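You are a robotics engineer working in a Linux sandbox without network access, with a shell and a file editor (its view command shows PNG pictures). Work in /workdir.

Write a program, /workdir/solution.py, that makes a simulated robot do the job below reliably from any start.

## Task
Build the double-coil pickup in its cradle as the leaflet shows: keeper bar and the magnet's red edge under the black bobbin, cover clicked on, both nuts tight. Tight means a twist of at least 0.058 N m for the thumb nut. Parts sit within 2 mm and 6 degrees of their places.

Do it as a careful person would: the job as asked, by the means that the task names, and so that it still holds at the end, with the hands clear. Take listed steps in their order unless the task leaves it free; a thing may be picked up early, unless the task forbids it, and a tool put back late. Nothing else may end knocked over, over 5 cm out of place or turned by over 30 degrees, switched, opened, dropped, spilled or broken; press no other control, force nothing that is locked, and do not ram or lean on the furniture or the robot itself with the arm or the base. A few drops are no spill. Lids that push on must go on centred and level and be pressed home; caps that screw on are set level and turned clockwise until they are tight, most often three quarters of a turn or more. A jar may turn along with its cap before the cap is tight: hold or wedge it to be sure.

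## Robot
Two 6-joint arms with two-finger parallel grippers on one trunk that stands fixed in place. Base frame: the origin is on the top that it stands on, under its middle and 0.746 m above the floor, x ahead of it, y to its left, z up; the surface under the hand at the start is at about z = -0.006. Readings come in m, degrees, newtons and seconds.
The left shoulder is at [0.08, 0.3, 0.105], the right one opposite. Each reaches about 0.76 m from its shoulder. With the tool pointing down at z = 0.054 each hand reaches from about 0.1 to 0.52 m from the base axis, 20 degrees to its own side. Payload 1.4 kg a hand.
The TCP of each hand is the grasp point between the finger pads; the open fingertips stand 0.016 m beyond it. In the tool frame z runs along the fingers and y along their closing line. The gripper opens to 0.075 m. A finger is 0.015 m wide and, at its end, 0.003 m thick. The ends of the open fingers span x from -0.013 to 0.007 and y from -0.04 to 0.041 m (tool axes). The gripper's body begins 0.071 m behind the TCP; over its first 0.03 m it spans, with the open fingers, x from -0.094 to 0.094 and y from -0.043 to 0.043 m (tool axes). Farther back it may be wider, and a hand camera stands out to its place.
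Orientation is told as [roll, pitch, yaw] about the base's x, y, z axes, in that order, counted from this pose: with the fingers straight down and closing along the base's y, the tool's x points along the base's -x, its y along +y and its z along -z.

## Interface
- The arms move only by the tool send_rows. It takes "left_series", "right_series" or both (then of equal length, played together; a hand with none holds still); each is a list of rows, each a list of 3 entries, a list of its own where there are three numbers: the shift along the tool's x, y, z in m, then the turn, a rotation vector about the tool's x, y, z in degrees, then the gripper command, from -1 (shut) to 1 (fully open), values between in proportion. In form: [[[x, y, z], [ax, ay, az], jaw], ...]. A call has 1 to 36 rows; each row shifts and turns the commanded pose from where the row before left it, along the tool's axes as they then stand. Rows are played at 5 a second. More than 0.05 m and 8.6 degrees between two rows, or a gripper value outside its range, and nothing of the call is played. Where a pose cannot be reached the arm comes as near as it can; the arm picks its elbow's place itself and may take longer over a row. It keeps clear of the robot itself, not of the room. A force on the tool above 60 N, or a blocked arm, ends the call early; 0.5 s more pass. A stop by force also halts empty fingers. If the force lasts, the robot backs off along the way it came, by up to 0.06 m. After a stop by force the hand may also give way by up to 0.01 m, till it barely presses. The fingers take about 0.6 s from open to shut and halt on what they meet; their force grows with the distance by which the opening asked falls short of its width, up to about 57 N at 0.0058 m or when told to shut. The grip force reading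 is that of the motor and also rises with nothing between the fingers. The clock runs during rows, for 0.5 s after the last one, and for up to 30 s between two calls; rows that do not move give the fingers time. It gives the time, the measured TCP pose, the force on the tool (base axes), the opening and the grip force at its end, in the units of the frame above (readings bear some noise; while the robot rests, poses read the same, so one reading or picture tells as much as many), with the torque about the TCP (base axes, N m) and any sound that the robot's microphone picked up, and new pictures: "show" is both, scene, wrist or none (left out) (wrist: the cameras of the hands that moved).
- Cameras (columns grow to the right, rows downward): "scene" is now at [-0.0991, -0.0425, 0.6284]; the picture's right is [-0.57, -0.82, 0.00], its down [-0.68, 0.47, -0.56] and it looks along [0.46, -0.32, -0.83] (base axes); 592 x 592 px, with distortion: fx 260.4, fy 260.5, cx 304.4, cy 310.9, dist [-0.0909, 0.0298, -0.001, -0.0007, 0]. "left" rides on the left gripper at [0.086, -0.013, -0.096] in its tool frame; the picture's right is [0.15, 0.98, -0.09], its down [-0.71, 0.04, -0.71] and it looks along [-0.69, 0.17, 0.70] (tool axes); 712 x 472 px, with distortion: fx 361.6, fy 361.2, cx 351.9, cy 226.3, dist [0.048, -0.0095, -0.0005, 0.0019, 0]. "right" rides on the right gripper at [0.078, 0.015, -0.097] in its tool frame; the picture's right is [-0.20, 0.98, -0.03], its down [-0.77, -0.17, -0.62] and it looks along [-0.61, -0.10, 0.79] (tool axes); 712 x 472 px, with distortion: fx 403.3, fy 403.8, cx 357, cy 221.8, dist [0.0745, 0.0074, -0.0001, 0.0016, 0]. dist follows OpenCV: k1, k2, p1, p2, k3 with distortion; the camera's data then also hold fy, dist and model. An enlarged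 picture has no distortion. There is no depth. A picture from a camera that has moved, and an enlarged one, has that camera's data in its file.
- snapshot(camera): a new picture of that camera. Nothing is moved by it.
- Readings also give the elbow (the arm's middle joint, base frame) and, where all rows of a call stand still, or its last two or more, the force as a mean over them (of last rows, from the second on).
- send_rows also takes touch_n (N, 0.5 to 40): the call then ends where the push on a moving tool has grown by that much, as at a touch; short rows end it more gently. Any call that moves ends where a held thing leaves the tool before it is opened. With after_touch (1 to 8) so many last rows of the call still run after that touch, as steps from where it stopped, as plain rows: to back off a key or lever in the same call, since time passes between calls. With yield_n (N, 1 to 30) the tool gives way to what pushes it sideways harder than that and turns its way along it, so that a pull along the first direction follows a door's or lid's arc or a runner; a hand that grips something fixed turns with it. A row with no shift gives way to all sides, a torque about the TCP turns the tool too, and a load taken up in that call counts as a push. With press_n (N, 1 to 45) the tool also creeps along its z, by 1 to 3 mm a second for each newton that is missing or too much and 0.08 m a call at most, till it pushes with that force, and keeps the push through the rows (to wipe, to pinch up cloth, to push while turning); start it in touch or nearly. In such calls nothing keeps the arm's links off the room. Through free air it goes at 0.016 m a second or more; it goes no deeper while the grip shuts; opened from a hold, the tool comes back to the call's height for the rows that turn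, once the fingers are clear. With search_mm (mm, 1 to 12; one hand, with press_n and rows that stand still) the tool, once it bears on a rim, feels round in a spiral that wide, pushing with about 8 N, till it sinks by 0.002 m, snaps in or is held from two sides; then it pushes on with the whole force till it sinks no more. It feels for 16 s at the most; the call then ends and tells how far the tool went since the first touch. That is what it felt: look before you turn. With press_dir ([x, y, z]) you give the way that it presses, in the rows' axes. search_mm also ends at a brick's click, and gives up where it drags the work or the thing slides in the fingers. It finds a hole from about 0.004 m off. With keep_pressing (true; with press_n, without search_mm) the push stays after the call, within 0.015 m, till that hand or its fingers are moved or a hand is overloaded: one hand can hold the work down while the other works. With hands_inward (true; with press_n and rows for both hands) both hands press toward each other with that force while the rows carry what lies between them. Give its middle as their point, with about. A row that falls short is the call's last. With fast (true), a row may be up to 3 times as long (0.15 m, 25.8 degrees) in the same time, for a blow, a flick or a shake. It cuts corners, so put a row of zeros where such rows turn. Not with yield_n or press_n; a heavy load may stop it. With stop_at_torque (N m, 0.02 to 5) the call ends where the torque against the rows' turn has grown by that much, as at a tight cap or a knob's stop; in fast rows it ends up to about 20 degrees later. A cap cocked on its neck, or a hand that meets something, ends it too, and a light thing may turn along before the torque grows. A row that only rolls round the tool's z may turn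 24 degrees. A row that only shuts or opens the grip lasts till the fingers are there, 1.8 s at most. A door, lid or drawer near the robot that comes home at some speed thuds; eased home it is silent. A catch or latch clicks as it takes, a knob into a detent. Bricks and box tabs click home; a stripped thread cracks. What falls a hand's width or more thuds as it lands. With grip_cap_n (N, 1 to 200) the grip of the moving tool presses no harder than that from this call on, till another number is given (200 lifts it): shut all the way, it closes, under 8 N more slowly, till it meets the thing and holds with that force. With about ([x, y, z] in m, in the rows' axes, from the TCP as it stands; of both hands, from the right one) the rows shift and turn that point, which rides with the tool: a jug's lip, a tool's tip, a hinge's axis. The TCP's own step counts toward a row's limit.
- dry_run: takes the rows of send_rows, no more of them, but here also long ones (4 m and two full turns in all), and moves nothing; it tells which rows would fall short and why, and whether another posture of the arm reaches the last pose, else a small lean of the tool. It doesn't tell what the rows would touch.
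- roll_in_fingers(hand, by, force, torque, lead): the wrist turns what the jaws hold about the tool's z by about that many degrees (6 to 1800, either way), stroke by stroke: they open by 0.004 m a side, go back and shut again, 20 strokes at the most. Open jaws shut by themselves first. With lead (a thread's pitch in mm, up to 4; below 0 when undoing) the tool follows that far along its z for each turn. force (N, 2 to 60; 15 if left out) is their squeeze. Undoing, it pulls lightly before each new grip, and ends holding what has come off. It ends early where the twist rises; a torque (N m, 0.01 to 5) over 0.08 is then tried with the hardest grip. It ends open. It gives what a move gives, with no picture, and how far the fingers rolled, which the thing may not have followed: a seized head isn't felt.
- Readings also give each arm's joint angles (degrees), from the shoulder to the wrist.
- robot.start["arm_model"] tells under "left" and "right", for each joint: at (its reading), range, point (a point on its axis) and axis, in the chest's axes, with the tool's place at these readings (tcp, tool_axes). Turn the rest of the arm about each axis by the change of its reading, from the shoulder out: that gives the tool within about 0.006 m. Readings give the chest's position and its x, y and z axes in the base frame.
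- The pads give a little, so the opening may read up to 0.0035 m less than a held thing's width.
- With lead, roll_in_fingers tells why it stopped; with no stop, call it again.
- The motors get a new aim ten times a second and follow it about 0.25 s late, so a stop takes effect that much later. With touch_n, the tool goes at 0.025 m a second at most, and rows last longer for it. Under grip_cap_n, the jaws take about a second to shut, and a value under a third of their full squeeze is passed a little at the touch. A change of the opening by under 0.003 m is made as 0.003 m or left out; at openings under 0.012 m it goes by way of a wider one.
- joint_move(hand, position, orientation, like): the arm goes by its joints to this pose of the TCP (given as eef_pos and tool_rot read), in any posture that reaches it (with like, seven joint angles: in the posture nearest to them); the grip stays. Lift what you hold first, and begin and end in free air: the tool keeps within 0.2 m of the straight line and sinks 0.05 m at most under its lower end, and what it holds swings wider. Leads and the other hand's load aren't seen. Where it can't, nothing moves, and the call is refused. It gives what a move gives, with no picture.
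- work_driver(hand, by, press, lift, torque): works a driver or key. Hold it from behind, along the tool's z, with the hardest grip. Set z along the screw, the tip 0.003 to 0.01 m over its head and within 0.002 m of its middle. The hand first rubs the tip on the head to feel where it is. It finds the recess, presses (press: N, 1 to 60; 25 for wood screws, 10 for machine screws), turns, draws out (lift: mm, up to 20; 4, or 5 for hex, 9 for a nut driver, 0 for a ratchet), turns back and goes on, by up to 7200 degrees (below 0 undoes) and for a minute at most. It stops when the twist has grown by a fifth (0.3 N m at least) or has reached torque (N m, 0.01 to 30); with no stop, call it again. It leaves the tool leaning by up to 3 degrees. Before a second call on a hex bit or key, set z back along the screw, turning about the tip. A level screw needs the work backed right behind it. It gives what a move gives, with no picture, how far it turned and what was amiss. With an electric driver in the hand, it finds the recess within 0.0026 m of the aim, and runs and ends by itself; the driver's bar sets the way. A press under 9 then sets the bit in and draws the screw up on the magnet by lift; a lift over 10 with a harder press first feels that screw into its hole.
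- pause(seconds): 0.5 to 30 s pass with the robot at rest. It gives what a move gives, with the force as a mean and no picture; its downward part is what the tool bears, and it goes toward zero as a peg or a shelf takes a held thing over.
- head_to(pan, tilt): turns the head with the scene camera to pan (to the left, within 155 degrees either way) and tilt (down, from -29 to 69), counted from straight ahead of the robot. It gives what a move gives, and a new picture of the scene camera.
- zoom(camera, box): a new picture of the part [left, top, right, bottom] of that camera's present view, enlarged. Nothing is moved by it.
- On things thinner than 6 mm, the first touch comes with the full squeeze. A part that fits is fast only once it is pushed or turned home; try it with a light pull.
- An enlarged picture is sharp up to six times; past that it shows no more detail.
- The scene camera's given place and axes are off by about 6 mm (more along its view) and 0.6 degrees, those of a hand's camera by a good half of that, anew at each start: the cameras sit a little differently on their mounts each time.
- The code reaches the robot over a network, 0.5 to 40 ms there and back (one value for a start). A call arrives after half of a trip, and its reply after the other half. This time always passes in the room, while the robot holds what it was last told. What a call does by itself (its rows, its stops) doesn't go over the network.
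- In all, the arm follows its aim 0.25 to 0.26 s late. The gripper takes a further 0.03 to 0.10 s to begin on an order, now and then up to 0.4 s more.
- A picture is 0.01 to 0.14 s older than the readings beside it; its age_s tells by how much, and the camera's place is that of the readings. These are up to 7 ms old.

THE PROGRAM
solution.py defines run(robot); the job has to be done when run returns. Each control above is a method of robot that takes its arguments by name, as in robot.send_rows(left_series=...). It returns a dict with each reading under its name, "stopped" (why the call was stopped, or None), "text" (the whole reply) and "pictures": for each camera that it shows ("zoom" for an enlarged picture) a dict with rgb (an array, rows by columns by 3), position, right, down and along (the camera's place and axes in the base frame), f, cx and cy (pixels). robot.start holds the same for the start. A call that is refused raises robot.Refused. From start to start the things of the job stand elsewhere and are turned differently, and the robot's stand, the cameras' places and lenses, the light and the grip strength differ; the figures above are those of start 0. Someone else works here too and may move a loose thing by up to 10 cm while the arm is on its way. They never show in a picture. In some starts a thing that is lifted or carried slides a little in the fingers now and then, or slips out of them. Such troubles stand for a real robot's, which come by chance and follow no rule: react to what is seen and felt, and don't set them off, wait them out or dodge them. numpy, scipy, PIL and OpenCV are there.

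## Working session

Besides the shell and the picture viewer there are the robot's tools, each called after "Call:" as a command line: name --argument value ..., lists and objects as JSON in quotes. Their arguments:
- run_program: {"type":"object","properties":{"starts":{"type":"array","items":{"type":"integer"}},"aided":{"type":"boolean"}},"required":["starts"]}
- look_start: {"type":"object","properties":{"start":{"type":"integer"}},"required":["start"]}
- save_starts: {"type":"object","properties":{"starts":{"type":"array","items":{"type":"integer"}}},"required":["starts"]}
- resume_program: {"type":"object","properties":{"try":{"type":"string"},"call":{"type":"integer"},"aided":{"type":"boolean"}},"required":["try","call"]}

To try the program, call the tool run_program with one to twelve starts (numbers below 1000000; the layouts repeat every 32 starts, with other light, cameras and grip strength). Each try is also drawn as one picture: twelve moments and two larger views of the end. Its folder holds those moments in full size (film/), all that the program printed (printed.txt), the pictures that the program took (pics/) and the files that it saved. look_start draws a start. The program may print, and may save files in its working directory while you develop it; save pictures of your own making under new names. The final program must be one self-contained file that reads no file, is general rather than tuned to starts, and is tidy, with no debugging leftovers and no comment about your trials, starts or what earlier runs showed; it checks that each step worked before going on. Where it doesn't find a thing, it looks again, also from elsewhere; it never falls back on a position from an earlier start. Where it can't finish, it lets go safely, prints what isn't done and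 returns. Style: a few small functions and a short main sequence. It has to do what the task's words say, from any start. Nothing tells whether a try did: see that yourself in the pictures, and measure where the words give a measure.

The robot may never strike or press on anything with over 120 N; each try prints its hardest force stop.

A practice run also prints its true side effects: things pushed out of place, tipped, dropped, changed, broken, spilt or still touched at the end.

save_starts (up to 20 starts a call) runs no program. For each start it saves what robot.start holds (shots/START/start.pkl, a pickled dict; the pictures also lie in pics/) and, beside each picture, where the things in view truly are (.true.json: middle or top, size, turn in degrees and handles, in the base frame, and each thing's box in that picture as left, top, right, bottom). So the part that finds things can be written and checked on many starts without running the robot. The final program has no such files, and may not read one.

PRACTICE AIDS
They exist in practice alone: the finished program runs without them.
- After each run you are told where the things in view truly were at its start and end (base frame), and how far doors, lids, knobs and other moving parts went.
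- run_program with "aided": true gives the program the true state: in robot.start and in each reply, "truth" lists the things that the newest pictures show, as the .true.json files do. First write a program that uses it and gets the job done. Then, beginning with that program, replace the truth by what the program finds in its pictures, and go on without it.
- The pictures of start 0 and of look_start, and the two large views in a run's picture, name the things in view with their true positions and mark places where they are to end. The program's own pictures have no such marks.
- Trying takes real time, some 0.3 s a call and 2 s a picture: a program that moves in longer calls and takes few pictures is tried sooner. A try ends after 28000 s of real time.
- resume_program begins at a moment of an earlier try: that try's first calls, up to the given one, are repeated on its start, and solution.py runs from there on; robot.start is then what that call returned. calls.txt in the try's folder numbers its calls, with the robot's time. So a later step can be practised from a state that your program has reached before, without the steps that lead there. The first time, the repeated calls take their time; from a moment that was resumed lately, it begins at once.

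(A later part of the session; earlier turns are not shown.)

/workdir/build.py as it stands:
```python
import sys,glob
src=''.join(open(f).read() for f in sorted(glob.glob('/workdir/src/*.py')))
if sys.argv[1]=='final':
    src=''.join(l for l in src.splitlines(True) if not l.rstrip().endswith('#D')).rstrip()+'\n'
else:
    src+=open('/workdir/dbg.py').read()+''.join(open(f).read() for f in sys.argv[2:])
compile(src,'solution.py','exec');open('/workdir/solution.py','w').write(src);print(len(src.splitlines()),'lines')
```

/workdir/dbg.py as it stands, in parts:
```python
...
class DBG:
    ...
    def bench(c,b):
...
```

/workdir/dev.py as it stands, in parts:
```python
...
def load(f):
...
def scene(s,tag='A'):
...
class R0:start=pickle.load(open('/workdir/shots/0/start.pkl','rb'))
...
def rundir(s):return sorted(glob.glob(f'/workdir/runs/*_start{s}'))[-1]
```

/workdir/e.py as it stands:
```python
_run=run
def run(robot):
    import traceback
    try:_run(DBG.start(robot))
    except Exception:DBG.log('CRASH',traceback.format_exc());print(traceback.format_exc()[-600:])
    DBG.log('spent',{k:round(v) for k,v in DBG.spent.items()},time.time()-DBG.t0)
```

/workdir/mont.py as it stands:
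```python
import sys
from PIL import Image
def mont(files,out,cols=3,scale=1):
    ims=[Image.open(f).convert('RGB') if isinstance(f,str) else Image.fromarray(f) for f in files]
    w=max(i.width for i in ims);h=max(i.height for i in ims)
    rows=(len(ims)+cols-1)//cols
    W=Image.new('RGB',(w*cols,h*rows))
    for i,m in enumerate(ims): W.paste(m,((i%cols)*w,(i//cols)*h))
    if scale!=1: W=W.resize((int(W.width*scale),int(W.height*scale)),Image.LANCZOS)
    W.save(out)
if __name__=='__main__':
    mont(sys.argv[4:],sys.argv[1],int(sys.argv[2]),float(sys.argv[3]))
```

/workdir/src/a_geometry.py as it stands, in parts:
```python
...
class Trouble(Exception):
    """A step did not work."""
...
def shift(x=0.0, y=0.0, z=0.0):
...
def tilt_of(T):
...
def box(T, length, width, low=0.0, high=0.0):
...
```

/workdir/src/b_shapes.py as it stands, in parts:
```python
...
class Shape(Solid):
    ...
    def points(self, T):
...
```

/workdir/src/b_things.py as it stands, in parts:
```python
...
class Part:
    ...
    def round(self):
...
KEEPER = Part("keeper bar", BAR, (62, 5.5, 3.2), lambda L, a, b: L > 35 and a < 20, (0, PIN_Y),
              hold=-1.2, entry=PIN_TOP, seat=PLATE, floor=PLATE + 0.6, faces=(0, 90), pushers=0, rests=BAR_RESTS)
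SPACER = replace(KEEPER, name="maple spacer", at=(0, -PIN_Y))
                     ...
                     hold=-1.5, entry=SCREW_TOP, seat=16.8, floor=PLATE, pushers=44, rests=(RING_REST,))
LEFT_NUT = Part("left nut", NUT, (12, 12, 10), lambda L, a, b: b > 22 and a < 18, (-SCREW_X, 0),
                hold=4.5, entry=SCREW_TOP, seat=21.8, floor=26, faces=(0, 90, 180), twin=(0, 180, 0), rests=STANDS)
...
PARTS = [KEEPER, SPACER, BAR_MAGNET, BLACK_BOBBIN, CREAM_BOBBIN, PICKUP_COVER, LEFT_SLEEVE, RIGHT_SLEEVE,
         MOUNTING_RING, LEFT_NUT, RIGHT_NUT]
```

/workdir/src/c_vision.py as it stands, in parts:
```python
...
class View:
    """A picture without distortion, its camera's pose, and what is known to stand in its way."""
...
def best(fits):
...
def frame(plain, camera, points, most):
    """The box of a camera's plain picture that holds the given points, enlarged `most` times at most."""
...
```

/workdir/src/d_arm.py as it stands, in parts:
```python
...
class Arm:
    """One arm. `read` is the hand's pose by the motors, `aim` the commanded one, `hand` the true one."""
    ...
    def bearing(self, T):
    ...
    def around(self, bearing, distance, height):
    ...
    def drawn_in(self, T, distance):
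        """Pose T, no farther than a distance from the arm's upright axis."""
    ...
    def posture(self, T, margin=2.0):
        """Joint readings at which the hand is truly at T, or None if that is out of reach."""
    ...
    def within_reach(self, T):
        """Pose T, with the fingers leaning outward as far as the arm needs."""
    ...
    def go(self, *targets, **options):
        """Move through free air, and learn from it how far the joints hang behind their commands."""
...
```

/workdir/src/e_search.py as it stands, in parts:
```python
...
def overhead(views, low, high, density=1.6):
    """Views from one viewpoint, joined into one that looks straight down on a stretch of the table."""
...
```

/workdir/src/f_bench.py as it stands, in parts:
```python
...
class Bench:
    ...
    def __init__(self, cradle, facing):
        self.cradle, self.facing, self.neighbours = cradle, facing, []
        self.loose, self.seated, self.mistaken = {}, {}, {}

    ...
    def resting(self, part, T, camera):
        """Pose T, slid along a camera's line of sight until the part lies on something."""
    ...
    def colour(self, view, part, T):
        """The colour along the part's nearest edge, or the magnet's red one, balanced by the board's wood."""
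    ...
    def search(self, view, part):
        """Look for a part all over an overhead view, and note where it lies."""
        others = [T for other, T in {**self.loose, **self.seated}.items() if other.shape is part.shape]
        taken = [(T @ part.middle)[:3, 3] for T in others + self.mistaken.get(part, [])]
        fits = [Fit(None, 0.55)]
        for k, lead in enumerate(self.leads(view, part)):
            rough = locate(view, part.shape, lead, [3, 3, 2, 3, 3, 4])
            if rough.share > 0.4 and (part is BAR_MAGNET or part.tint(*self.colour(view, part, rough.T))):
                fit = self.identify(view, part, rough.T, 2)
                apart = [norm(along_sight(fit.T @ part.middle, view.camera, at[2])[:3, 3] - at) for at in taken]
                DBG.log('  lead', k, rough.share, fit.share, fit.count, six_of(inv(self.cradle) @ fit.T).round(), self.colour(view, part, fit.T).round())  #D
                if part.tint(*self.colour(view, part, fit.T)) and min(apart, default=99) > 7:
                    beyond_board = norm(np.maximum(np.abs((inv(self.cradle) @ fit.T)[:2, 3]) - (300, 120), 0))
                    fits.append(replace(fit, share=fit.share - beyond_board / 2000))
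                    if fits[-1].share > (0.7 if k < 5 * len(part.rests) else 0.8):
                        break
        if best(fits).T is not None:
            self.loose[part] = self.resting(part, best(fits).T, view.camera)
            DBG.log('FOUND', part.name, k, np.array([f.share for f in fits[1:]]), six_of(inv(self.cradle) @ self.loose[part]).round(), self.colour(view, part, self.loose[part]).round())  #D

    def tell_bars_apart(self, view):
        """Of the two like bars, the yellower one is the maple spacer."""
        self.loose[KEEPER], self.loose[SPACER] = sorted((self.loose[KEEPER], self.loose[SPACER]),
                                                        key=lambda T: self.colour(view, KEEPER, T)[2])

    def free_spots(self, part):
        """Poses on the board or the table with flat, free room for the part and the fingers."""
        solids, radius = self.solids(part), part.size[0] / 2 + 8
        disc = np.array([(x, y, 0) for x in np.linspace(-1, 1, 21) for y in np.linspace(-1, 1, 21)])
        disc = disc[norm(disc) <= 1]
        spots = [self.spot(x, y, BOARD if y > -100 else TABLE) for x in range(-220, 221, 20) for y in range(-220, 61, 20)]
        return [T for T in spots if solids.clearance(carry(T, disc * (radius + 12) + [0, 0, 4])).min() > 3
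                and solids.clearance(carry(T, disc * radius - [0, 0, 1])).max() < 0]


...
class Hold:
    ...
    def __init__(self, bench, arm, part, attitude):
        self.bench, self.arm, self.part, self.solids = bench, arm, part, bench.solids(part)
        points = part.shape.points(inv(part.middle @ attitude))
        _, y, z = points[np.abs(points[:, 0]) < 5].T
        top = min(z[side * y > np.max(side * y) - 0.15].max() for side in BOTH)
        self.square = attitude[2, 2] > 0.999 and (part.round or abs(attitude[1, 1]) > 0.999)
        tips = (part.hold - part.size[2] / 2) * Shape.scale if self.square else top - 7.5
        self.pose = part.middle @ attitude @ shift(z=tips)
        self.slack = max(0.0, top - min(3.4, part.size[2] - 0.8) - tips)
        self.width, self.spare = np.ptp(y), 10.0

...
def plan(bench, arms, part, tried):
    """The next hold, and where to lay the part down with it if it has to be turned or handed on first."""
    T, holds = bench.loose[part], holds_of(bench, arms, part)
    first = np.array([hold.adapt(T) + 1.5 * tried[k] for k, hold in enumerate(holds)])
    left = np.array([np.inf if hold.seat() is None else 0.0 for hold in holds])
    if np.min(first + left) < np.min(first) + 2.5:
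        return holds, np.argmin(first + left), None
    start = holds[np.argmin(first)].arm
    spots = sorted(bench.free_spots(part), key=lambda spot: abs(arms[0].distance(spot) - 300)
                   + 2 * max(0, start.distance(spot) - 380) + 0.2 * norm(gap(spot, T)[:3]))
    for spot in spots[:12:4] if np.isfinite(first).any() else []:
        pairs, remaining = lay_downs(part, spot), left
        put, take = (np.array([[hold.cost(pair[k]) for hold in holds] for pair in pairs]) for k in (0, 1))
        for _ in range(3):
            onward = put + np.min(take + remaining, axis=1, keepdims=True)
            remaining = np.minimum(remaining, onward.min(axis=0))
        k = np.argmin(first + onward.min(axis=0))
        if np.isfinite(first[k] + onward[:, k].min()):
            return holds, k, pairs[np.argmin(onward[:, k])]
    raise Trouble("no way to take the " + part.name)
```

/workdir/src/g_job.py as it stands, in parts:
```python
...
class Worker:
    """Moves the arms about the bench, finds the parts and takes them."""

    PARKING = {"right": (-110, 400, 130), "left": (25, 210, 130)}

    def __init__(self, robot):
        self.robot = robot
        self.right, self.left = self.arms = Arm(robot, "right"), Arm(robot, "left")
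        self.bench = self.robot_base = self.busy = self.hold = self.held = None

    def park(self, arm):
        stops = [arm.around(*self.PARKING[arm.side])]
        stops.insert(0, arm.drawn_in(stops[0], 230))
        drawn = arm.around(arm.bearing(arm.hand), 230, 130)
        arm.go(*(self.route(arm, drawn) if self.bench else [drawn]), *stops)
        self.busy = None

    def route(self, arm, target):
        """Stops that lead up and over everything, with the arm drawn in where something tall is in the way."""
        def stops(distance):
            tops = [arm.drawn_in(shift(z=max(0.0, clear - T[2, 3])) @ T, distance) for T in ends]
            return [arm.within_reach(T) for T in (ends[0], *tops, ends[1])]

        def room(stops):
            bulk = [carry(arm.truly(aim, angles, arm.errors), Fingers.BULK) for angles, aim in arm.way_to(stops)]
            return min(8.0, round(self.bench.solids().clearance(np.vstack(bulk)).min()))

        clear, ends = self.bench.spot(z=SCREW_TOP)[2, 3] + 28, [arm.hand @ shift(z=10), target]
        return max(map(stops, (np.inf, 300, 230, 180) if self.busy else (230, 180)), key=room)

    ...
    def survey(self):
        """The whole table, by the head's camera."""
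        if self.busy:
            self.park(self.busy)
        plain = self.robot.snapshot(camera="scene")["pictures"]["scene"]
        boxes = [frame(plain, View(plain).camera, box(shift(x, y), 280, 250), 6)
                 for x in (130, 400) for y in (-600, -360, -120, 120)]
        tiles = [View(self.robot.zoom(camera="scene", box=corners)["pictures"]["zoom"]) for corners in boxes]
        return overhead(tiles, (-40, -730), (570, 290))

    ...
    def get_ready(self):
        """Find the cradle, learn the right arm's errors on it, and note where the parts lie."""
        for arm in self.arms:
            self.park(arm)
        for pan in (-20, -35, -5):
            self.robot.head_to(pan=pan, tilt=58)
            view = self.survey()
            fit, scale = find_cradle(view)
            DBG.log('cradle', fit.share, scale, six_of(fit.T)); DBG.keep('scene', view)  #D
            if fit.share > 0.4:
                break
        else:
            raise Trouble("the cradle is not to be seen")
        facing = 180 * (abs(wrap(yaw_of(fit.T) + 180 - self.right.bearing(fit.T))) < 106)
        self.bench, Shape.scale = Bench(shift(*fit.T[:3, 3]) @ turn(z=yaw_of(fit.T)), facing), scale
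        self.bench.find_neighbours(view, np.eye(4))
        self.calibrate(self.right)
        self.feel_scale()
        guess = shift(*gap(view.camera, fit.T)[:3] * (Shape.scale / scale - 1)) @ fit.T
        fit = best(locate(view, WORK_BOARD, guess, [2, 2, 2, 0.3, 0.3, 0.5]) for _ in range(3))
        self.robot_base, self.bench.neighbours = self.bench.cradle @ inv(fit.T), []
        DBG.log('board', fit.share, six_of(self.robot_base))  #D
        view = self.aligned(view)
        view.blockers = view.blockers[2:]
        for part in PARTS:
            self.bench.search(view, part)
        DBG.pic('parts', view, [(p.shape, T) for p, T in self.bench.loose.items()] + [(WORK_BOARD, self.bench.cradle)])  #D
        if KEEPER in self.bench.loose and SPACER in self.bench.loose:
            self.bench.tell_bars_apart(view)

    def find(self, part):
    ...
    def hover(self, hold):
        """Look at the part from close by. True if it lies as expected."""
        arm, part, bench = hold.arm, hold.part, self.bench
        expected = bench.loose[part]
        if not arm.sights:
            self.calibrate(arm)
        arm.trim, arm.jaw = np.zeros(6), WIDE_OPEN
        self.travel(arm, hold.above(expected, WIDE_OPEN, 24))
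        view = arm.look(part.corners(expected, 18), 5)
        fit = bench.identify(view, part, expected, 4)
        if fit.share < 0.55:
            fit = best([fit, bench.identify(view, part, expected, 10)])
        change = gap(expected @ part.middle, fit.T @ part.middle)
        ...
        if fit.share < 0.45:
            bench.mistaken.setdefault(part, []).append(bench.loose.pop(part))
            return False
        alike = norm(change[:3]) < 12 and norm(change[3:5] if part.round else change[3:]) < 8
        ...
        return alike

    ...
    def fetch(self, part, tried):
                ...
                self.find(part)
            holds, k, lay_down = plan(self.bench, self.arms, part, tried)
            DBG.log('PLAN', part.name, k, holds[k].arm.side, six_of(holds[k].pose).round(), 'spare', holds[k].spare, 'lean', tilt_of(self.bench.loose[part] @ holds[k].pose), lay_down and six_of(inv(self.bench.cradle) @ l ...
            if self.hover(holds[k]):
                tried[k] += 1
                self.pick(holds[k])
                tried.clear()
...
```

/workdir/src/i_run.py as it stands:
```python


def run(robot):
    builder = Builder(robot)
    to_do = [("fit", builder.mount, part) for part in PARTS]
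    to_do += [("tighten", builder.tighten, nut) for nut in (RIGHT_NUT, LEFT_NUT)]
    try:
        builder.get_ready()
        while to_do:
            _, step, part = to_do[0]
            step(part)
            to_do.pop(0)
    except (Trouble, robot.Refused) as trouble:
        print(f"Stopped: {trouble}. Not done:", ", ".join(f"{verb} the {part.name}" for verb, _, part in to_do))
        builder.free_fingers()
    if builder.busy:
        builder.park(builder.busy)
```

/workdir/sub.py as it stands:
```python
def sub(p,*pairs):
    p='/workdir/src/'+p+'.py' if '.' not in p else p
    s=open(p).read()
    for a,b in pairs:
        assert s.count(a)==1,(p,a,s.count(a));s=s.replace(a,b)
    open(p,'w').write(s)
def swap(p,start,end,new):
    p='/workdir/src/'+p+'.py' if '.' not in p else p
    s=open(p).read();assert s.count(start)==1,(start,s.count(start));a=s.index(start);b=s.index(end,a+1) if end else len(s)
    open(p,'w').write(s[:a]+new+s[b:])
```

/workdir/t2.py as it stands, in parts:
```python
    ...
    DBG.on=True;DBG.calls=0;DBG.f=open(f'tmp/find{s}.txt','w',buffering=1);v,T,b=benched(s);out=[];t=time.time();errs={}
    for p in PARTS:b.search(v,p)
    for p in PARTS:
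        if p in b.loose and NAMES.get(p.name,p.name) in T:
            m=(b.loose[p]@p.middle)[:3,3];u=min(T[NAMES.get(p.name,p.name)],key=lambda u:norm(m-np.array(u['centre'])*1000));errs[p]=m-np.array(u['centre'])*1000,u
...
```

```bash
cd /workdir && grep -v twins tmp/find35.txt | head -12 | sed 's/^\[0 0s\]//; s/  */ /g'; python3 - <<'E'
from sub import *
sub('f_bench',("points[np.abs(points[:, 0]) < 5].T","points[np.abs(points[:, 0]) < (9 if part.round else 5)].T"),
("""                    fits.append(replace(fit, share=fit.share - beyond_board / 2000))
                    if fits[-1].share > (0.7 if k < 5 * len(part.rests) else 0.8):
""","""                    on_rest = k < 5 * len(part.rests) and fit.share > 0.6
                    fits.append(replace(fit, share=fit.share + 0.2 * on_rest - beyond_board / 2000))
                    if fits[-1].share > 0.8:
"""))
sub('t2.py',("    for p in PARTS:b.search(v,p)\n","    for p in PARTS:b.search(v,p)\n    b.tell_bars_apart(v)\n"))
E
export OMP_NUM_THREADS=1 OPENBLAS_NUM_THREADS=1; A="32 33 34 35 37 43 44"; B="45 46 48 49 50 56 62"; ( (python3 t2.py 33 35 37; python3 t4.py $A) > tmp/o1 2>&1 & (python3 t2.py 46 50; python3 t4.py $B) > tmp/o2 2>&1; wait); cat tmp/o1 tmp/o2 | sed 's/[a-z ]* MISSING/M/g; s/  */ /g'
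```

```text
 neighbours 0.63 0.99 0.64 [-133.47 208.45 0. -0. 0. -10.93]
 lead 0 0.62 0.7 288 [-123. -57. -2. 0. 0. 7.] [87. 8. 36.]
 lead 1 0.82 0.83 288 [-128. -4. -3. 0. 0. -11.] [67. 3. 5.]
 FOUND keeper bar 1 [0.7 0.83] [-128. -4. -3. 0. 0. -11.] [67. 3. 5.]
 lead 0 0.63 0.69 288 [-123. -57. -2. 0. 0. 7.] [87. 8. 36.]
 lead 1 0.82 0.82 288 [-128. -4. -3. 0. 0. -11.] [67. 3. 4.]
 lead 3 0.54 0.7 288 [-123. -57. -2. 0. -0. 7.] [87. 8. 36.]
 lead 4 0.81 0.82 288 [-128. -4. -3. 0. 0. -11.] [67. 3. 5.]
 lead 6 0.7 0.7 288 [-123. -57. -2. 0. 0. 7.] [87. 8. 36.]
 lead 7 0.65 0.83 288 [-128. -4. -3. 0. 0. -11.] [67. 3. 5.]
 lead 10 0.68 0.83 288 [-128. -4. -3. 0. -0. -11.] [67. 3. 4.]
 lead 12 0.54 0.7 288 [-123. -57. -2. 0. 0. 7.] [87. 8. 36.]
33 37s cream bobbin [-1. 1. 4.] tilt 6/0 |M |M |M |M |M
35 31s black bobbin [-4. 2. 2.] tilt 175/180
37 51s cover [-7. 4. 10.] tilt 0/0 |M |M |M |M |M
34 black bobbin [389. -28.] tilt 99 30.0s r23 lean 18 sp 10 -> [-213. -15.] tilt 90 lean 36 | r49 lean 36 sp 10 -> [-216. -21.] tilt 18 lean 36 | r0 lean 0 sp 10
35 black bobbin [414. -27.] tilt 175 38.8s r62 lean 5 sp 10 -> [ 213. -194.] tilt 180 lean 0 | r58 lean 36 sp 10 -> [ 218. -196.] tilt 108 lean 36 | r48 lean 36 sp 10 -> [ 215. -195.] tilt 18 lean 36 | r1 lean 0 sp 10
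43 black bobbin [374. 184.] tilt 88 30.7s l79 lean 8 sp 10 -> [-138. -163.] tilt 90 lean 0 | r49 lean 36 sp 10 -> [-137. -159.] tilt 18 lean 36 | r0 lean 0 sp 10
44 black bobbin [513. -91.] tilt 2 8.6s r2 lean 16 sp 10 -> [119. 40.] tilt 0 lean 18 | r0 lean 0 sp 10
46 44s 
50 28s cream bobbin [0. 1. 0.] tilt 12/19 | left nut [-103. 13. 3.] tilt 0/0
46 black bobbin [134. 142.] tilt 89 11.3s r48 lean 36 sp 10 -> [ -75. -153.] tilt 18 lean 36 | r1 lean 0 sp 10
46 cream bobbin [224. 208.] tilt 0 11.0s r3 lean 18 sp 10 -> [ -77. -153.] tilt 0 lean 18 | r1 lean 0 sp 10
46 cover [ 166. -218.] tilt 3 2.6s r14 lean 3 sp 10 -> [ -19. -173.] tilt 0 lean 0 | r1 lean 0 sp 10
48 cream bobbin [377. 99.] tilt 0 11.1s r5 lean 18 sp 10 -> [-150. -172.] tilt 0 lean 18 | r1 lean 0 sp 10
50 magnet [348. -37.] tilt 0 2.6s r15 lean 0 sp 10 -> [-150. -171.] tilt 0 lean 0 | r1 lean 0 sp 10
50 black bobbin [307. 93.] tilt 0 11.6s r2 lean 18 sp 10 -> [-150. -171.] tilt 0 lean 18 | r0 lean 0 sp 10
56 black bobbin [377. 141.] tilt 24 13.4s r6 lean 24 sp 10 -> [-152. -152.] tilt 0 lean 36 | r0 lean 0 sp 10
56 cream bobbin [257. 142.] tilt 90 28.0s r20 lean 15 sp 10 -> [-154. -156.] tilt 90 lean 36 | r48 lean 36 sp 10 -> [-152. -150.] tilt 18 lean 36 | r1 lean 0 sp 10
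62 black bobbin [216. 150.] tilt 0 13.4s r45 lean 18 sp 10 -> [-187. -170.] tilt 18 lean 0 | r1 lean 0 sp 10
```

```bash
cd /workdir && python3 - <<'E'
from sub import *
sub('f_bench',("        others = [T for other, T in {**self.loose, **self.seated}.items() if other.shape is part.shape]\n","        others = [T for other, T in {**self.loose, **self.seated}.items() if other.shape is part.shape or other.round]\n"))
sub('b_things',("b > 22 and a < 18","b > 25 and a < 18"))
E
python3 build.py dev e.py
```

```text
1547 lines
```

Call:
run_program --starts '[23,8]' --aided true

```text
start 23: the program ran to its end; ended at 0 s after 0 calls; force stops 0; side effects: none; picture: runs/021_start23/film.png
truly, at the start (base frame, m): maple spacer middle [0.225, -0.188, 0.015], turned -85.0 degrees; steel keeper bar middle [0.278, -0.199, 0.015], turned 77.0 degrees; bar magnet middle [0.333, -0.207, 0.015], turned 83.0 degrees; black bobbin middle [0.205, -0.071, 0.013], turned -137.0 degrees; cream bobbin middle [0.352, -0.102, 0.013], turned 48.0 degrees; mounting ring middle [0.198, -0.462, 0.016], turned -87.0 degrees; pickup cover middle [0.31, -0.385, 0.015], turned 59.0 degrees; alloy jig middle [0.352, 0.257, 0.017], turned -99.0 degrees; control plate work board middle [0.352, 0.257, 0.007], turned -99.0 degrees; double-coil pickup leaflet middle [0.532, -0.335, 0.125], turned -90.0 degrees; green tone pot middle [0.321, 0.409, 0.03], turned -99.0 degrees; pickup base plate middle [0.26, -0.325, 0.031], turned -99.0 degrees; humbucker work board middle [0.26, -0.325, 0.008], turned -99.0 degrees; brass control plate middle [0.435, 0.451, 0.016], turned -99.0 degrees; blue volume pot middle [0.329, 0.462, 0.03], turned -99.0 degrees; control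 plate leaflet middle [0.603, 0.218, 0.125], turned -99.0 degrees
truly, at the end (base frame, m): maple spacer middle [0.225, -0.188, 0.015], turned -85.0 degrees; steel keeper bar middle [0.278, -0.199, 0.015], turned 77.0 degrees; bar magnet middle [0.333, -0.207, 0.015], turned 83.0 degrees; black bobbin middle [0.205, -0.071, 0.013], turned -137.0 degrees; cream bobbin middle [0.352, -0.102, 0.013], turned 48.0 degrees; mounting ring middle [0.198, -0.462, 0.016], turned -87.0 degrees; pickup cover middle [0.31, -0.385, 0.015], turned 59.0 degrees; alloy jig middle [0.352, 0.257, 0.017], turned -99.0 degrees; control plate work board middle [0.352, 0.257, 0.007], turned -99.0 degrees; double-coil pickup leaflet middle [0.532, -0.335, 0.125], turned -90.0 degrees; green tone pot middle [0.321, 0.409, 0.03], turned -99.0 degrees; pickup base plate middle [0.26, -0.325, 0.031], turned -99.0 degrees; humbucker work board middle [0.26, -0.325, 0.008], turned -99.0 degrees; brass control plate middle [0.435, 0.451, 0.016], turned -99.0 degrees; blue volume pot middle [0.329, 0.462, 0.03], turned -99.0 degrees; control plate leaflet middle [0.603, 0.218, 0.125], turned -99.0 degrees
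Stopped: a place is out of reach. Not done: fit the keeper bar, fit the maple spacer, fit the magnet, fit the black bobbin, fit the cream bobbin, fit the cover, fit the left sleeve, fit the right sleeve, fit the mounting ring, fit the left nut, fit the right nut, tighten the right nut, tighten the left nut

start 8: the program ran to its end; ended at 0 s after 0 calls; force stops 0; side effects: none; picture: runs/021_start8/film.png
truly, at the start (base frame, m): maple spacer middle [0.303, -0.022, 0.022], turned 120.0 degrees; steel keeper bar middle [0.248, -0.014, 0.022], turned -91.0 degrees; bar magnet middle [0.356, -0.018, 0.022], turned 96.0 degrees; black bobbin middle [0.283, 0.082, 0.019], turned 64.0 degrees; cream bobbin middle [0.217, 0.121, 0.019], turned 89.0 degrees; mounting ring middle [0.276, -0.289, 0.023], turned -113.0 degrees; pickup cover middle [0.179, -0.142, 0.015], turned -5.0 degrees; thumb nut middle [0.336, -0.387, 0.025], turned 31.0 degrees; thumb nut middle [0.38, -0.387, 0.025], turned 3.0 degrees; black dome knob middle [0.342, 0.284, 0.027], turned -89.0 degrees; cream dome knob middle [0.343, 0.231, 0.027], turned -89.0 degrees; large ring nut middle [0.262, 0.311, 0.022], turned -89.0 degrees; small silver ring nut middle [0.263, 0.214, 0.022], turned -89.0 degrees; pickup base plate middle [0.311, -0.148, 0.038], turned -89.0 degrees; alloy jig middle [0.302, 0.442, 0.021], turned -89.0 degrees; control plate work board middle [0.302, 0.442, 0.012], turned -89.0 degrees
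truly, at the end (base frame, m): maple spacer middle [0.303, -0.022, 0.022], turned 120.0 degrees; steel keeper bar middle [0.248, -0.014, 0.022], turned -91.0 degrees; bar magnet middle [0.356, -0.018, 0.022], turned 96.0 degrees; black bobbin middle [0.283, 0.082, 0.019], turned 64.0 degrees; cream bobbin middle [0.217, 0.121, 0.019], turned 89.0 degrees; mounting ring middle [0.276, -0.289, 0.023], turned -113.0 degrees; pickup cover middle [0.179, -0.142, 0.015], turned -5.0 degrees; thumb nut middle [0.336, -0.387, 0.025], turned 31.0 degrees; thumb nut middle [0.38, -0.387, 0.025], turned 3.0 degrees; black dome knob middle [0.342, 0.284, 0.027], turned -89.0 degrees; cream dome knob middle [0.343, 0.231, 0.027], turned -89.0 degrees; large ring nut middle [0.262, 0.311, 0.022], turned -89.0 degrees; small silver ring nut middle [0.263, 0.214, 0.022], turned -89.0 degrees; pickup base plate middle [0.311, -0.148, 0.038], turned -89.0 degrees; alloy jig middle [0.302, 0.442, 0.021], turned -89.0 degrees; control plate work board middle [0.302, 0.442, 0.012], turned -89.0 degrees
Stopped: a place is out of reach. Not done: fit the keeper bar, fit the maple spacer, fit the magnet, fit the black bobbin, fit the cream bobbin, fit the cover, fit the left sleeve, fit the right sleeve, fit the mounting ring, fit the left nut, fit the right nut, tighten the right nut, tighten the left nut
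```

```bash
cd /workdir && python3 - <<'E'
from sub import *
swap('g_job',"    def park(self, arm):","    def route(",'''    def park(self, arm):
        end, drawn = arm.around(*self.PARKING[arm.side]), arm.around(arm.bearing(arm.hand), 230, 130)
        stops = [*(self.route(arm, drawn) if self.bench else [drawn]), arm.drawn_in(end, 230), end]
        arm.go(*map(arm.within_reach, stops))
        self.busy = None

''')
from dev import *
for side in ('right','left'):
    a=Arm(R0,side)
    for p in [(0,230,130),Worker.PARKING[side],(0,180,90),(0,180,130),(0,120,90),(0,500,90)]:
        T=a.within_reach(a.around(*p));print(side,p,round(tilt_of(T)),a.posture(T))
E
python3 build.py dev e.py
```

```text
right (0, 230, 130) 0 [ 0.01  0.73 99.13 80.14 90.    0.01]
right (-110, 400, 130) 8 [-109.99   33.3    55.69   83.01   90.      0.01]
right (0, 180, 90) 0 [  0.01 -10.15 118.17  71.98  90.     0.01]
right (0, 180, 130) 0 [  0.01 -10.11 109.04  81.07  90.     0.01]
right (0, 120, 90) 0 [  0.01 -23.96 127.74  76.22  90.     0.01]
right (0, 500, 90) 16 [ 0.01 56.49 24.43 83.08 90.    0.01]
left (0, 230, 130) 0 [ 0.01  0.74 99.11 80.15 90.    0.01]
left (25, 210, 130) 0 [-24.99  -3.59 103.33  80.26  90.     0.01]
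left (0, 180, 90) 0 [  0.01 -10.14 118.15  71.99  90.     0.02]
left (0, 180, 130) 0 [  0.01 -10.09 109.02  81.08  90.     0.02]
left (0, 120, 90) 0 [  0.02 -23.95 127.73  76.22  90.     0.02]
left (0, 500, 90) 16 [ 0.01 56.52 24.37 83.11 90.    0.01]
1546 lines
```

Call:
run_program --starts '[23,8]' --aided true

```text
start 23: the program ran to its end; ended at 156 s after 87 calls; force stops 0; side effects: none; picture: runs/022_start23/film.png
truly, at the start (base frame, m): maple spacer middle [0.225, -0.188, 0.015], turned -85.0 degrees; steel keeper bar middle [0.278, -0.199, 0.015], turned 77.0 degrees; bar magnet middle [0.333, -0.207, 0.015], turned 83.0 degrees; black bobbin middle [0.205, -0.071, 0.013], turned -137.0 degrees; cream bobbin middle [0.352, -0.102, 0.013], turned 48.0 degrees; mounting ring middle [0.198, -0.462, 0.016], turned -87.0 degrees; pickup cover middle [0.31, -0.385, 0.015], turned 59.0 degrees; alloy jig middle [0.352, 0.257, 0.017], turned -99.0 degrees; control plate work board middle [0.352, 0.257, 0.007], turned -99.0 degrees; double-coil pickup leaflet middle [0.532, -0.335, 0.125], turned -90.0 degrees; green tone pot middle [0.321, 0.409, 0.03], turned -99.0 degrees; pickup base plate middle [0.26, -0.325, 0.031], turned -99.0 degrees; humbucker work board middle [0.26, -0.325, 0.008], turned -99.0 degrees; brass control plate middle [0.435, 0.451, 0.016], turned -99.0 degrees; blue volume pot middle [0.329, 0.462, 0.03], turned -99.0 degrees; control plate leaflet middle [0.603, 0.218, 0.125], turned -99.0 degrees
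truly, at the end (base frame, m): maple spacer middle [0.269, -0.327, 0.027], turned -99.0 degrees; steel keeper bar middle [0.278, -0.199, 0.015], turned 77.0 degrees; bar magnet middle [0.333, -0.207, 0.015], turned 83.0 degrees; black bobbin middle [0.205, -0.071, 0.013], turned -137.0 degrees; cream bobbin middle [0.352, -0.102, 0.013], turned 48.0 degrees; mounting ring middle [0.198, -0.462, 0.016], turned -87.0 degrees; pickup cover middle [0.31, -0.385, 0.015], turned 59.0 degrees; green tone pot middle [0.321, 0.409, 0.03], turned -99.0 degrees; blue volume pot middle [0.329, 0.462, 0.03], turned -99.0 degrees; toggle switch middle [0.341, 0.514, 0.034], turned -99.0 degrees; folded red t-shirt middle [0.052, -0.762, 0.022], turned -98.0 degrees; alloy jig middle [0.352, 0.257, 0.017], turned -99.0 degrees; folded red t-shirt middle [0.07, -0.76, 0.002], turned -100.0 degrees; control plate work board middle [0.352, 0.257, 0.007], turned -99.0 degrees; brass control plate middle [0.435, 0.451, 0.016], turned -99.0 degrees; large ring nut middle [0.284, 0.122, 0.018], turned -99.0 degrees
Stopped: no way to take the maple spacer. Not done: fit the maple spacer, fit the magnet, fit the black bobbin, fit the cream bobbin, fit the cover, fit the left sleeve, fit the right sleeve, fit the mounting ring, fit the left nut, fit the right nut, tighten the right nut, tighten the left nut

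start 8: the program ran to its end; ended at 35 s after 32 calls; force stops 0; side effects: none; picture: runs/022_start8/film.png
truly, at the start (base frame, m): maple spacer middle [0.303, -0.022, 0.022], turned 120.0 degrees; steel keeper bar middle [0.248, -0.014, 0.022], turned -91.0 degrees; bar magnet middle [0.356, -0.018, 0.022], turned 96.0 degrees; black bobbin middle [0.283, 0.082, 0.019], turned 64.0 degrees; cream bobbin middle [0.217, 0.121, 0.019], turned 89.0 degrees; mounting ring middle [0.276, -0.289, 0.023], turned -113.0 degrees; pickup cover middle [0.179, -0.142, 0.015], turned -5.0 degrees; thumb nut middle [0.336, -0.387, 0.025], turned 31.0 degrees; thumb nut middle [0.38, -0.387, 0.025], turned 3.0 degrees; black dome knob middle [0.342, 0.284, 0.027], turned -89.0 degrees; cream dome knob middle [0.343, 0.231, 0.027], turned -89.0 degrees; large ring nut middle [0.262, 0.311, 0.022], turned -89.0 degrees; small silver ring nut middle [0.263, 0.214, 0.022], turned -89.0 degrees; pickup base plate middle [0.311, -0.148, 0.038], turned -89.0 degrees; alloy jig middle [0.302, 0.442, 0.021], turned -89.0 degrees; control plate work board middle [0.302, 0.442, 0.012], turned -89.0 degrees
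truly, at the end (base frame, m): maple spacer middle [0.303, -0.022, 0.022], turned 120.0 degrees; steel keeper bar middle [0.248, -0.014, 0.022], turned -91.0 degrees; bar magnet middle [0.356, -0.018, 0.022], turned 96.0 degrees; black bobbin middle [0.283, 0.082, 0.019], turned 64.0 degrees; cream bobbin middle [0.217, 0.121, 0.019], turned 89.0 degrees; mounting ring middle [0.276, -0.289, 0.023], turned -113.0 degrees; pickup cover middle [0.179, -0.142, 0.015], turned -5.0 degrees; alloy jig middle [0.302, 0.442, 0.021], turned -89.0 degrees; large ring nut middle [0.262, 0.311, 0.022], turned -89.0 degrees; control plate work board middle [0.302, 0.442, 0.012], turned -89.0 degrees; small black ring nut middle [0.263, 0.262, 0.022], turned -89.0 degrees; black dome knob middle [0.342, 0.284, 0.027], turned -89.0 degrees; small silver ring nut middle [0.263, 0.214, 0.022], turned -89.0 degrees; cream dome knob middle [0.343, 0.231, 0.027], turned -89.0 degrees; folded red t-shirt middle [0.181, -0.614, 0.029], turned -88.0 degrees; brass control plate middle [0.346, 0.629, 0.02], turned -89.0 degrees
Stopped: the cradle is not to be seen. Not done: fit the keeper bar, fit the maple spacer, fit the magnet, fit the black bobbin, fit the cream bobbin, fit the cover, fit the left sleeve, fit the right sleeve, fit the mounting ring, fit the left nut, fit the right nut, tighten the right nut, tighten the left nut
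```

```bash
cd /workdir && sed -i 's/grep -E "${2:-.}" $R\/log.txt/grep -E "${2:-.}" $R\/log.txt | grep -vE "  lead |twins"/' L && ./L 8; ./L 23 . 190
```

```text
[4 9s] TEXT snapshot taken
[12 9s] cradle 0.1 1.1 [163.58 -581.5 15. 0.03 -0.03 -128.8]
[14 22s] TEXT snapshot taken
[22 22s] cradle 0.09 0.9 [163.89 -628.14 17.13 -0.03 0.02 -47.65]
[24 35s] TEXT snapshot taken
[32 35s] cradle 0.09 0.93 [-32.09 -653.34 17.32 -0.13 -0.08 -131.78]
[32 35s] spent {'send_rows': 4, 'head_to': 13, 'snapshot': 1, 'zoom': 9} 62.13
[4 9s] TEXT snapshot taken
[12 9s] cradle 0.55 1.01 [259. -327.85 20.2 0.03 -0.65 -99.35]
[12 9s] neighbours 0.13 1.02 0.4 [-172.88 167.35 0. 0. -0. 9.17]
[15 30s] fingers 0.85 [5.18 -2.51 -1.02 -0.03 -0.01 0.02]
[16 30s] sight [0.91] 831 [-2. 1.7 -4.4 0.9 0.2 3.4]
[16 30s] cost 0.4 scale 1.0028 
[18 34s] sight [0.86] 736 [-1.7 -0.8 0.2 -0.6 -0.3 -0.]
[18 34s] cost 2.74 scale 1.0112 
[20 36s] sight [0.87] 854 [-0.2 -0.8 -1.8 -0.5 0.1 0.2]
[20 36s] cost 4.27 scale 1.0155 
[22 40s] sight [0.87] 359 [-2.4 -1.9 -0.4 -0.1 0.3 -0.]
[22 40s] cost 10.05 scale 1.0082 
[24 43s] sight [0.88] 786 [-1.6 0.3 -0.2 -0.1 0.2 0.1]
[24 43s] cost 11.5 scale 1.0053 
[26 45s] sight [0.88] 765 [-1.1 0.2 0.5 -0.1 0.2 0.2]
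[26 45s] cost 14.16 scale 1.0034 
[30 49s] sight [0.81] 583 [-0.2 -0.2 0.2 -0. 0.3 -0.1]
[30 49s] cost 15.26 scale 1.0027 
[41 61s] sight [0.83] 584 [0.2 -0.2 -0.1 0. 0.2 -0.1]
[41 61s] cost 15.87 scale 1.0027 [-0.2 0.4 0.2 0.7 0.6 3.3 0.3 -0.2 1.3 0.8 0.7 0.3 0.4 0.3 0.5 -0. -0. -1.2 2.8 -2.8 1.8]
[42 62s] board 0.55 [0.99 -0.7 2.38 0.39 0.44 -0.01]
[42 62s] neighbours 0.13 1.02 0.0 [-28.22 188.65 0.1 0.05 0.18 9.67]
[42 62s] FOUND keeper bar 0 [0.83] [-130. -56. -3. 0. -0. 14.] [52. -4. 26.]
[42 62s] FOUND maple spacer 56 [0.42 0.39 0.4 0.37 0.69 0.65 0.65 0.66 0.67 0.66 0.66 0.67 0.67 0.65 0.37 0.55 0.42 0.4] [-60. 66. -7. 62. -80. -80.] [85. 6. 36.]
[42 62s] FOUND magnet 2 [0.81] [-129. 54. -3. 0. -0. -178.] [26. 35. 28.]
[42 62s] FOUND cream bobbin 41 [0.62 0.54 0.51 0.61 0.62 0.53 0.61 0.53 0.59 0.58 0.54] [-57. 52. 4. 74. -79. -84.] [85. 5. 32.]
[42 62s] FOUND cover 27 [0.77] [47. 52. -0. -0. 0. 158.] [77. 0. 7.]
[42 62s] FOUND left sleeve 0 [1.11] [241. -66. -3. -0. 0. -0.] [59. 67. 41.]
[42 62s] FOUND right sleeve 1 [1.1] [241. -22. -3. 0. -0. -1.] [59. 68. 43.]
[42 62s] FOUND left nut 2 [0.96] [240. 22. -3. -0. 0. -0.] [82. 11. 67.]
[42 62s] FOUND right nut 3 [0.94] [240. 66. -3. -0. 0. 0.] [79. 10. 68.]
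[42 62s] PLAN keeper bar 1 right [0. 0. -1. 0. 0. 180.] spare 10 lean 0.01 None
[45 96s] hover keeper bar 0.83 [-0.1 0.6 1. -0. -0. 0.1] tilt 0.03
[47 98s] measure keeper bar 0.88 [0.21 0.13 -0.05 0.03 0. 0.04] z -2.19
[51 102s] settle 0 [0.36 0.12 0.22]
[52 104s] gripped 4.6 5.51 [-0.56 0.41 -0.91 0.21 -0.08 0.16] -0.3
[55 108s] watch 0.91 0.92 held [-0.1 0.1 0.1 0. -0. -0.] 0.79 467 trim [0. 0. -0.1] off [0.1 0.5 26.2 0.1 -0.1 -0.1] F -1.1
[57 111s] settle 2 [0.36 0.22 0.02]
[58 111s] watch 0.87 0.85 held [-0.1 0.1 0.1 0. -0. -0.] 0.83 435 trim [0. 0.1 -0.2] off [0.2 -0.3 19.6 -0. -0.1 -0.1] F -1.0
[58 111s] settle 0 [0.36 0.19 0.12]
[63 116s] watch 0.84 0.84 held [-0.1 0.1 0.1 0. -0. -0.] 0.8 428 trim [-0.2 -0.1 -0.2] off [0.3 -0.4 15.4 -0.1 -0.2 0.] F -1.1
[66 119s] SUNK keeper bar True pecks 2
[67 119s] watch 0.79 0.77 held [-0.1 0.1 0.1 0. -0. -0.] 0.81 445 trim [0.1 0.2 -0.2] off [0.3 -0.5 11.1 -0.1 -0.1 -0.1] F -1.1
[71 123s] INSPECT keeper bar 0.91 284 [-0.01 -0.39 0.09 0.43 0.48 0.13] [88. 3. 46.]
[71 123s] TROUBLE no way to take the maple spacer
[73 127s] TROUBLE no way to take the maple spacer
[75 130s] TROUBLE no way to take the maple spacer
[77 134s] TROUBLE no way to take the maple spacer
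[79 137s] TROUBLE no way to take the maple spacer
[81 141s] TROUBLE no way to take the maple spacer
[87 156s] spent {'send_rows': 107, 'head_to': 1, 'snapshot': 0, 'zoom': 11} 226.36
```

```bash
cd /workdir && rm -f tmp/a.png; python3 - <<'E'
from dev import *
v,d=load(sorted(glob.glob(rundir(8)+'/dbg/*scene.pkl'))[0])
im=cv2.imread(glob.glob(rundir(23)+'/dbg/*parts.jpg')[0])[...,::-1]
mont([v.rgb,np.ascontiguousarray(im)],'tmp/a.png',1,.6)
E
```

```text
(no output)
```

View /workdir/tmp/a.png

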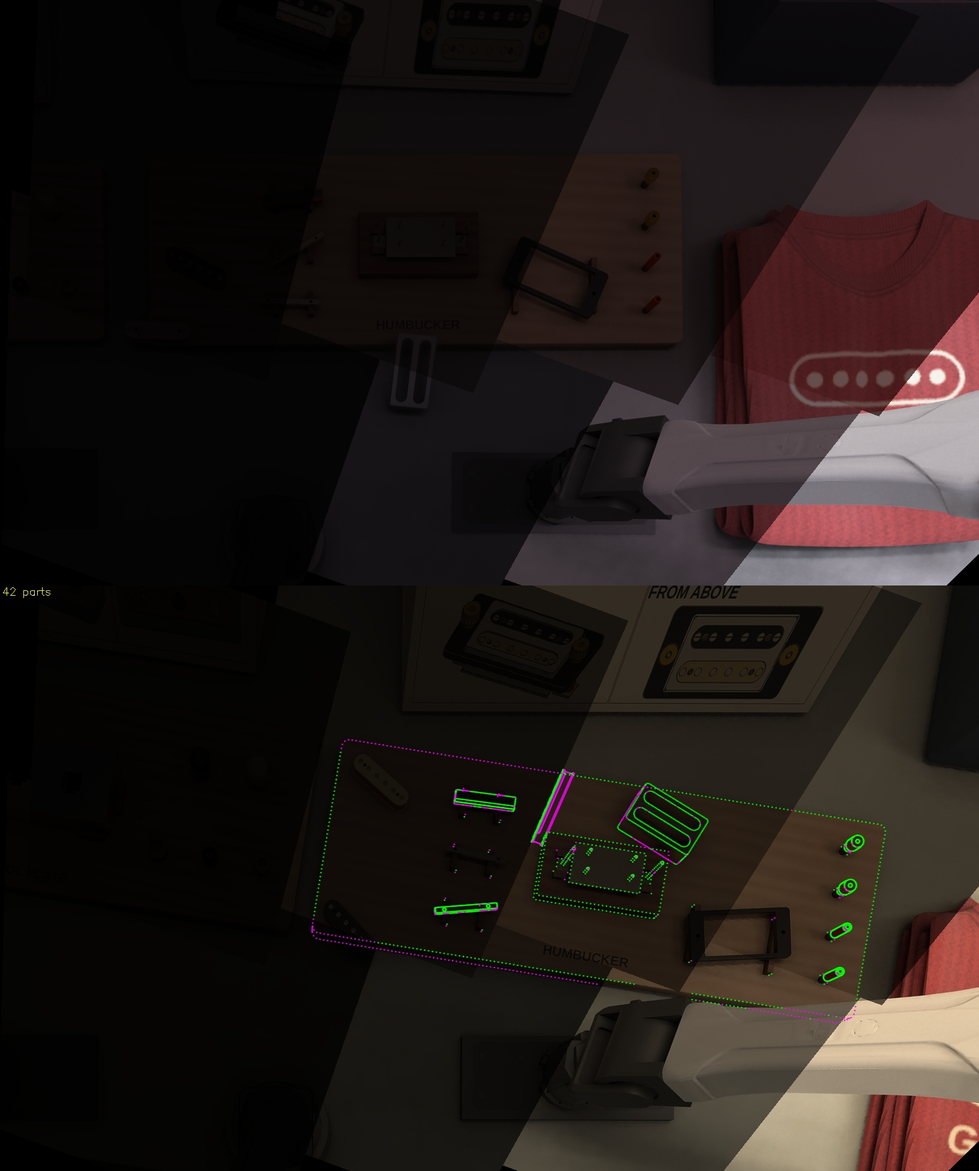

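```bash
cd /workdir && python3 - <<'E'
from sub import *
sub('g_job',('"right": (-110, 400, 130)','"right": (-124, 400, 130)'),
("""        boxes = [frame(plain, View(plain).camera, box(shift(x, y), 280, 250), 6)
""","""        whole = View(plain)
        boxes = [frame(plain, whole.camera, box(shift(x, y), 280, 250), 6)
"""),("overhead(tiles, (-40","overhead([whole] + tiles, (-40"),
("""        if KEEPER in self.bench.loose and SPACER in self.bench.loose:
            self.bench.tell_bars_apart(view)
""","""        for bar in {KEEPER, SPACER} - set(self.bench.loose):
            self.find(bar)
        self.bench.tell_bars_apart()
"""),
("""            holds, k, lay_down = plan(self.bench, self.arms, part, tried)
""","""            holds, k, lay_down = plan(self.bench, self.arms, part, tried)
            if k is None:
                self.bench.doubt(part)
                continue
"""),("            bench.mistaken.setdefault(part, []).append(bench.loose.pop(part))\n","            bench.doubt(part)\n"))
swap('f_bench',"    def tell_bars_apart(","    def free_spots(",'''    def tell_bars_apart(self):
        """Of the two like bars, the yellower one is the maple spacer."""
        if self.colours[KEEPER][2] > self.colours[SPACER][2]:
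            self.loose[KEEPER], self.loose[SPACER] = self.loose[SPACER], self.loose[KEEPER]

    def doubt(self, part):
        self.mistaken.setdefault(part, []).append(self.loose.pop(part))

''')
sub('f_bench',("self.loose, self.seated, self.mistaken = {}, {}, {}","self.loose, self.seated, self.mistaken, self.colours = {}, {}, {}, {}"),
("            self.loose[part] = self.resting(part, best(fits).T, view.camera)\n","            self.colours[part] = self.colour(view, part, best(fits).T)\n            self.loose[part] = self.resting(part, best(fits).T, view.camera)\n"),
('    raise Trouble("no way to take the " + part.name)','    return holds, None, None'))
E
python3 build.py dev e.py
```

```text
1555 lines
```

Call:
run_program --starts '[23,8]' --aided true

```text
start 23: the program ran to its end; ended at 865 s after 661 calls; force stops 0; side effects: none; picture: runs/023_start23/film.png
truly, at the start (base frame, m): maple spacer middle [0.225, -0.188, 0.015], turned -85.0 degrees; steel keeper bar middle [0.278, -0.199, 0.015], turned 77.0 degrees; bar magnet middle [0.333, -0.207, 0.015], turned 83.0 degrees; black bobbin middle [0.205, -0.071, 0.013], turned -137.0 degrees; cream bobbin middle [0.352, -0.102, 0.013], turned 48.0 degrees; mounting ring middle [0.198, -0.462, 0.016], turned -87.0 degrees; pickup cover middle [0.31, -0.385, 0.015], turned 59.0 degrees; alloy jig middle [0.352, 0.257, 0.017], turned -99.0 degrees; control plate work board middle [0.352, 0.257, 0.007], turned -99.0 degrees; double-coil pickup leaflet middle [0.532, -0.335, 0.125], turned -90.0 degrees; green tone pot middle [0.321, 0.409, 0.03], turned -99.0 degrees; pickup base plate middle [0.26, -0.325, 0.031], turned -99.0 degrees; humbucker work board middle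 [0.26, -0.325, 0.008], turned -99.0 degrees; brass control plate middle [0.435, 0.451, 0.016], turned -99.0 degrees; blue volume pot middle [0.329, 0.462, 0.03], turned -99.0 degrees; control plate leaflet middle [0.603, 0.218, 0.125], turned -99.0 degrees
truly, at the end (base frame, m): black bobbin middle [0.265, -0.341, 0.034], turned -99.0 degrees; cream bobbin middle [0.247, -0.338, 0.034], turned 81.0 degrees; mounting ring middle [0.195, -0.476, 0.016], turned -88.0 degrees; height sleeve middle [0.197, -0.573, 0.021], turned -99.0 degrees; pickup cover middle [0.257, -0.34, 0.034], turned 81.0 degrees; green tone pot middle [0.321, 0.409, 0.03], turned -99.0 degrees; blue volume pot middle [0.329, 0.462, 0.03], turned -99.0 degrees; toggle switch middle [0.341, 0.514, 0.034], turned -99.0 degrees; alloy jig middle [0.352, 0.257, 0.017], turned -99.0 degrees; control plate work board middle [0.352, 0.257, 0.007], turned -99.0 degrees; brass control plate middle [0.435, 0.451, 0.016], turned -99.0 degrees; folded red t-shirt middle [0.052, -0.762, 0.022], turned -98.0 degrees; folded red t-shirt middle [0.07, -0.76, 0.002], turned -100.0 degrees; large ring nut middle [0.284, 0.122, 0.018], turned -99.0 degrees; small black ring nut middle [0.276, 0.07, 0.018], turned -99.0 degrees; black dome knob middle [0.366, 0.078, 0.024], turned -99.0 degrees
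Stopped: the left sleeve has moved. Not done: fit the left sleeve, fit the right sleeve, fit the mounting ring, fit the left nut, fit the right nut, tighten the right nut, tighten the left nut

start 8: the program ran to its end; ended at 257 s after 180 calls; force stops 0; side effects: hb magnet is still touched; picture: runs/023_start8/film.png
truly, at the start (base frame, m): maple spacer middle [0.303, -0.022, 0.022], turned 120.0 degrees; steel keeper bar middle [0.248, -0.014, 0.022], turned -91.0 degrees; bar magnet middle [0.356, -0.018, 0.022], turned 96.0 degrees; black bobbin middle [0.283, 0.082, 0.019], turned 64.0 degrees; cream bobbin middle [0.217, 0.121, 0.019], turned 89.0 degrees; mounting ring middle [0.276, -0.289, 0.023], turned -113.0 degrees; pickup cover middle [0.179, -0.142, 0.015], turned -5.0 degrees; thumb nut middle [0.336, -0.387, 0.025], turned 31.0 degrees; thumb nut middle [0.38, -0.387, 0.025], turned 3.0 degrees; black dome knob middle [0.342, 0.284, 0.027], turned -89.0 degrees; cream dome knob middle [0.343, 0.231, 0.027], turned -89.0 degrees; large ring nut middle [0.262, 0.311, 0.022], turned -89.0 degrees; small silver ring nut middle [0.263, 0.214, 0.022], turned -89.0 degrees; pickup base plate middle [0.311, -0.148, 0.038], turned -89.0 degrees; alloy jig middle [0.302, 0.442, 0.021], turned -89.0 degrees; control plate work board middle [0.302, 0.442, 0.012], turned -89.0 degrees
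truly, at the end (base frame, m): maple spacer middle [0.301, -0.147, 0.034], turned 91.0 degrees; steel keeper bar middle [0.321, -0.147, 0.033], turned -89.0 degrees; bar magnet middle [0.313, -0.148, 0.036], turned -89.0 degrees; black bobbin middle [0.283, 0.082, 0.019], turned 64.0 degrees; cream bobbin middle [0.217, 0.121, 0.019], turned 89.0 degrees; mounting ring middle [0.276, -0.289, 0.023], turned -113.0 degrees; pickup cover middle [0.179, -0.142, 0.015], turned -5.0 degrees; pickup base plate middle [0.311, -0.147, 0.038], turned -89.0 degrees; humbucker work board middle [0.311, -0.148, 0.015], turned -89.0 degrees; alloy jig middle [0.302, 0.442, 0.021], turned -89.0 degrees; large ring nut middle [0.262, 0.311, 0.022], turned -89.0 degrees; control plate work board middle [0.302, 0.442, 0.012], turned -89.0 degrees; small black ring nut middle [0.263, 0.262, 0.022], turned -89.0 degrees; black dome knob middle [0.342, 0.284, 0.027], turned -89.0 degrees; small silver ring nut middle [0.263, 0.214, 0.022], turned -89.0 degrees; cream dome knob middle [0.343, 0.231, 0.027], turned -89.0 degrees
 line 1342, in watch
    DBG.log('watch', own.share, slid.share, 'held', six_of(inv(self.held) @ held).round(1), fit.share, fit.count, 'trim', arm.trim[:3].round(1), 'off', six_of(inv(self.hold.seat()) @ arm.hand @ held).round(1), 'F', arm.push)  #D
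                                                                                                                                                               ~~~^^^^^^^^^^^^^^^^^^
  File "solution.py", line 50, in inv
    return pose(-T[:3, :3].T @ T[:3, 3], T[:3, :3].T)
                 ~^^^^^^^^
TypeError: 'NoneType' object is not subscriptable
```

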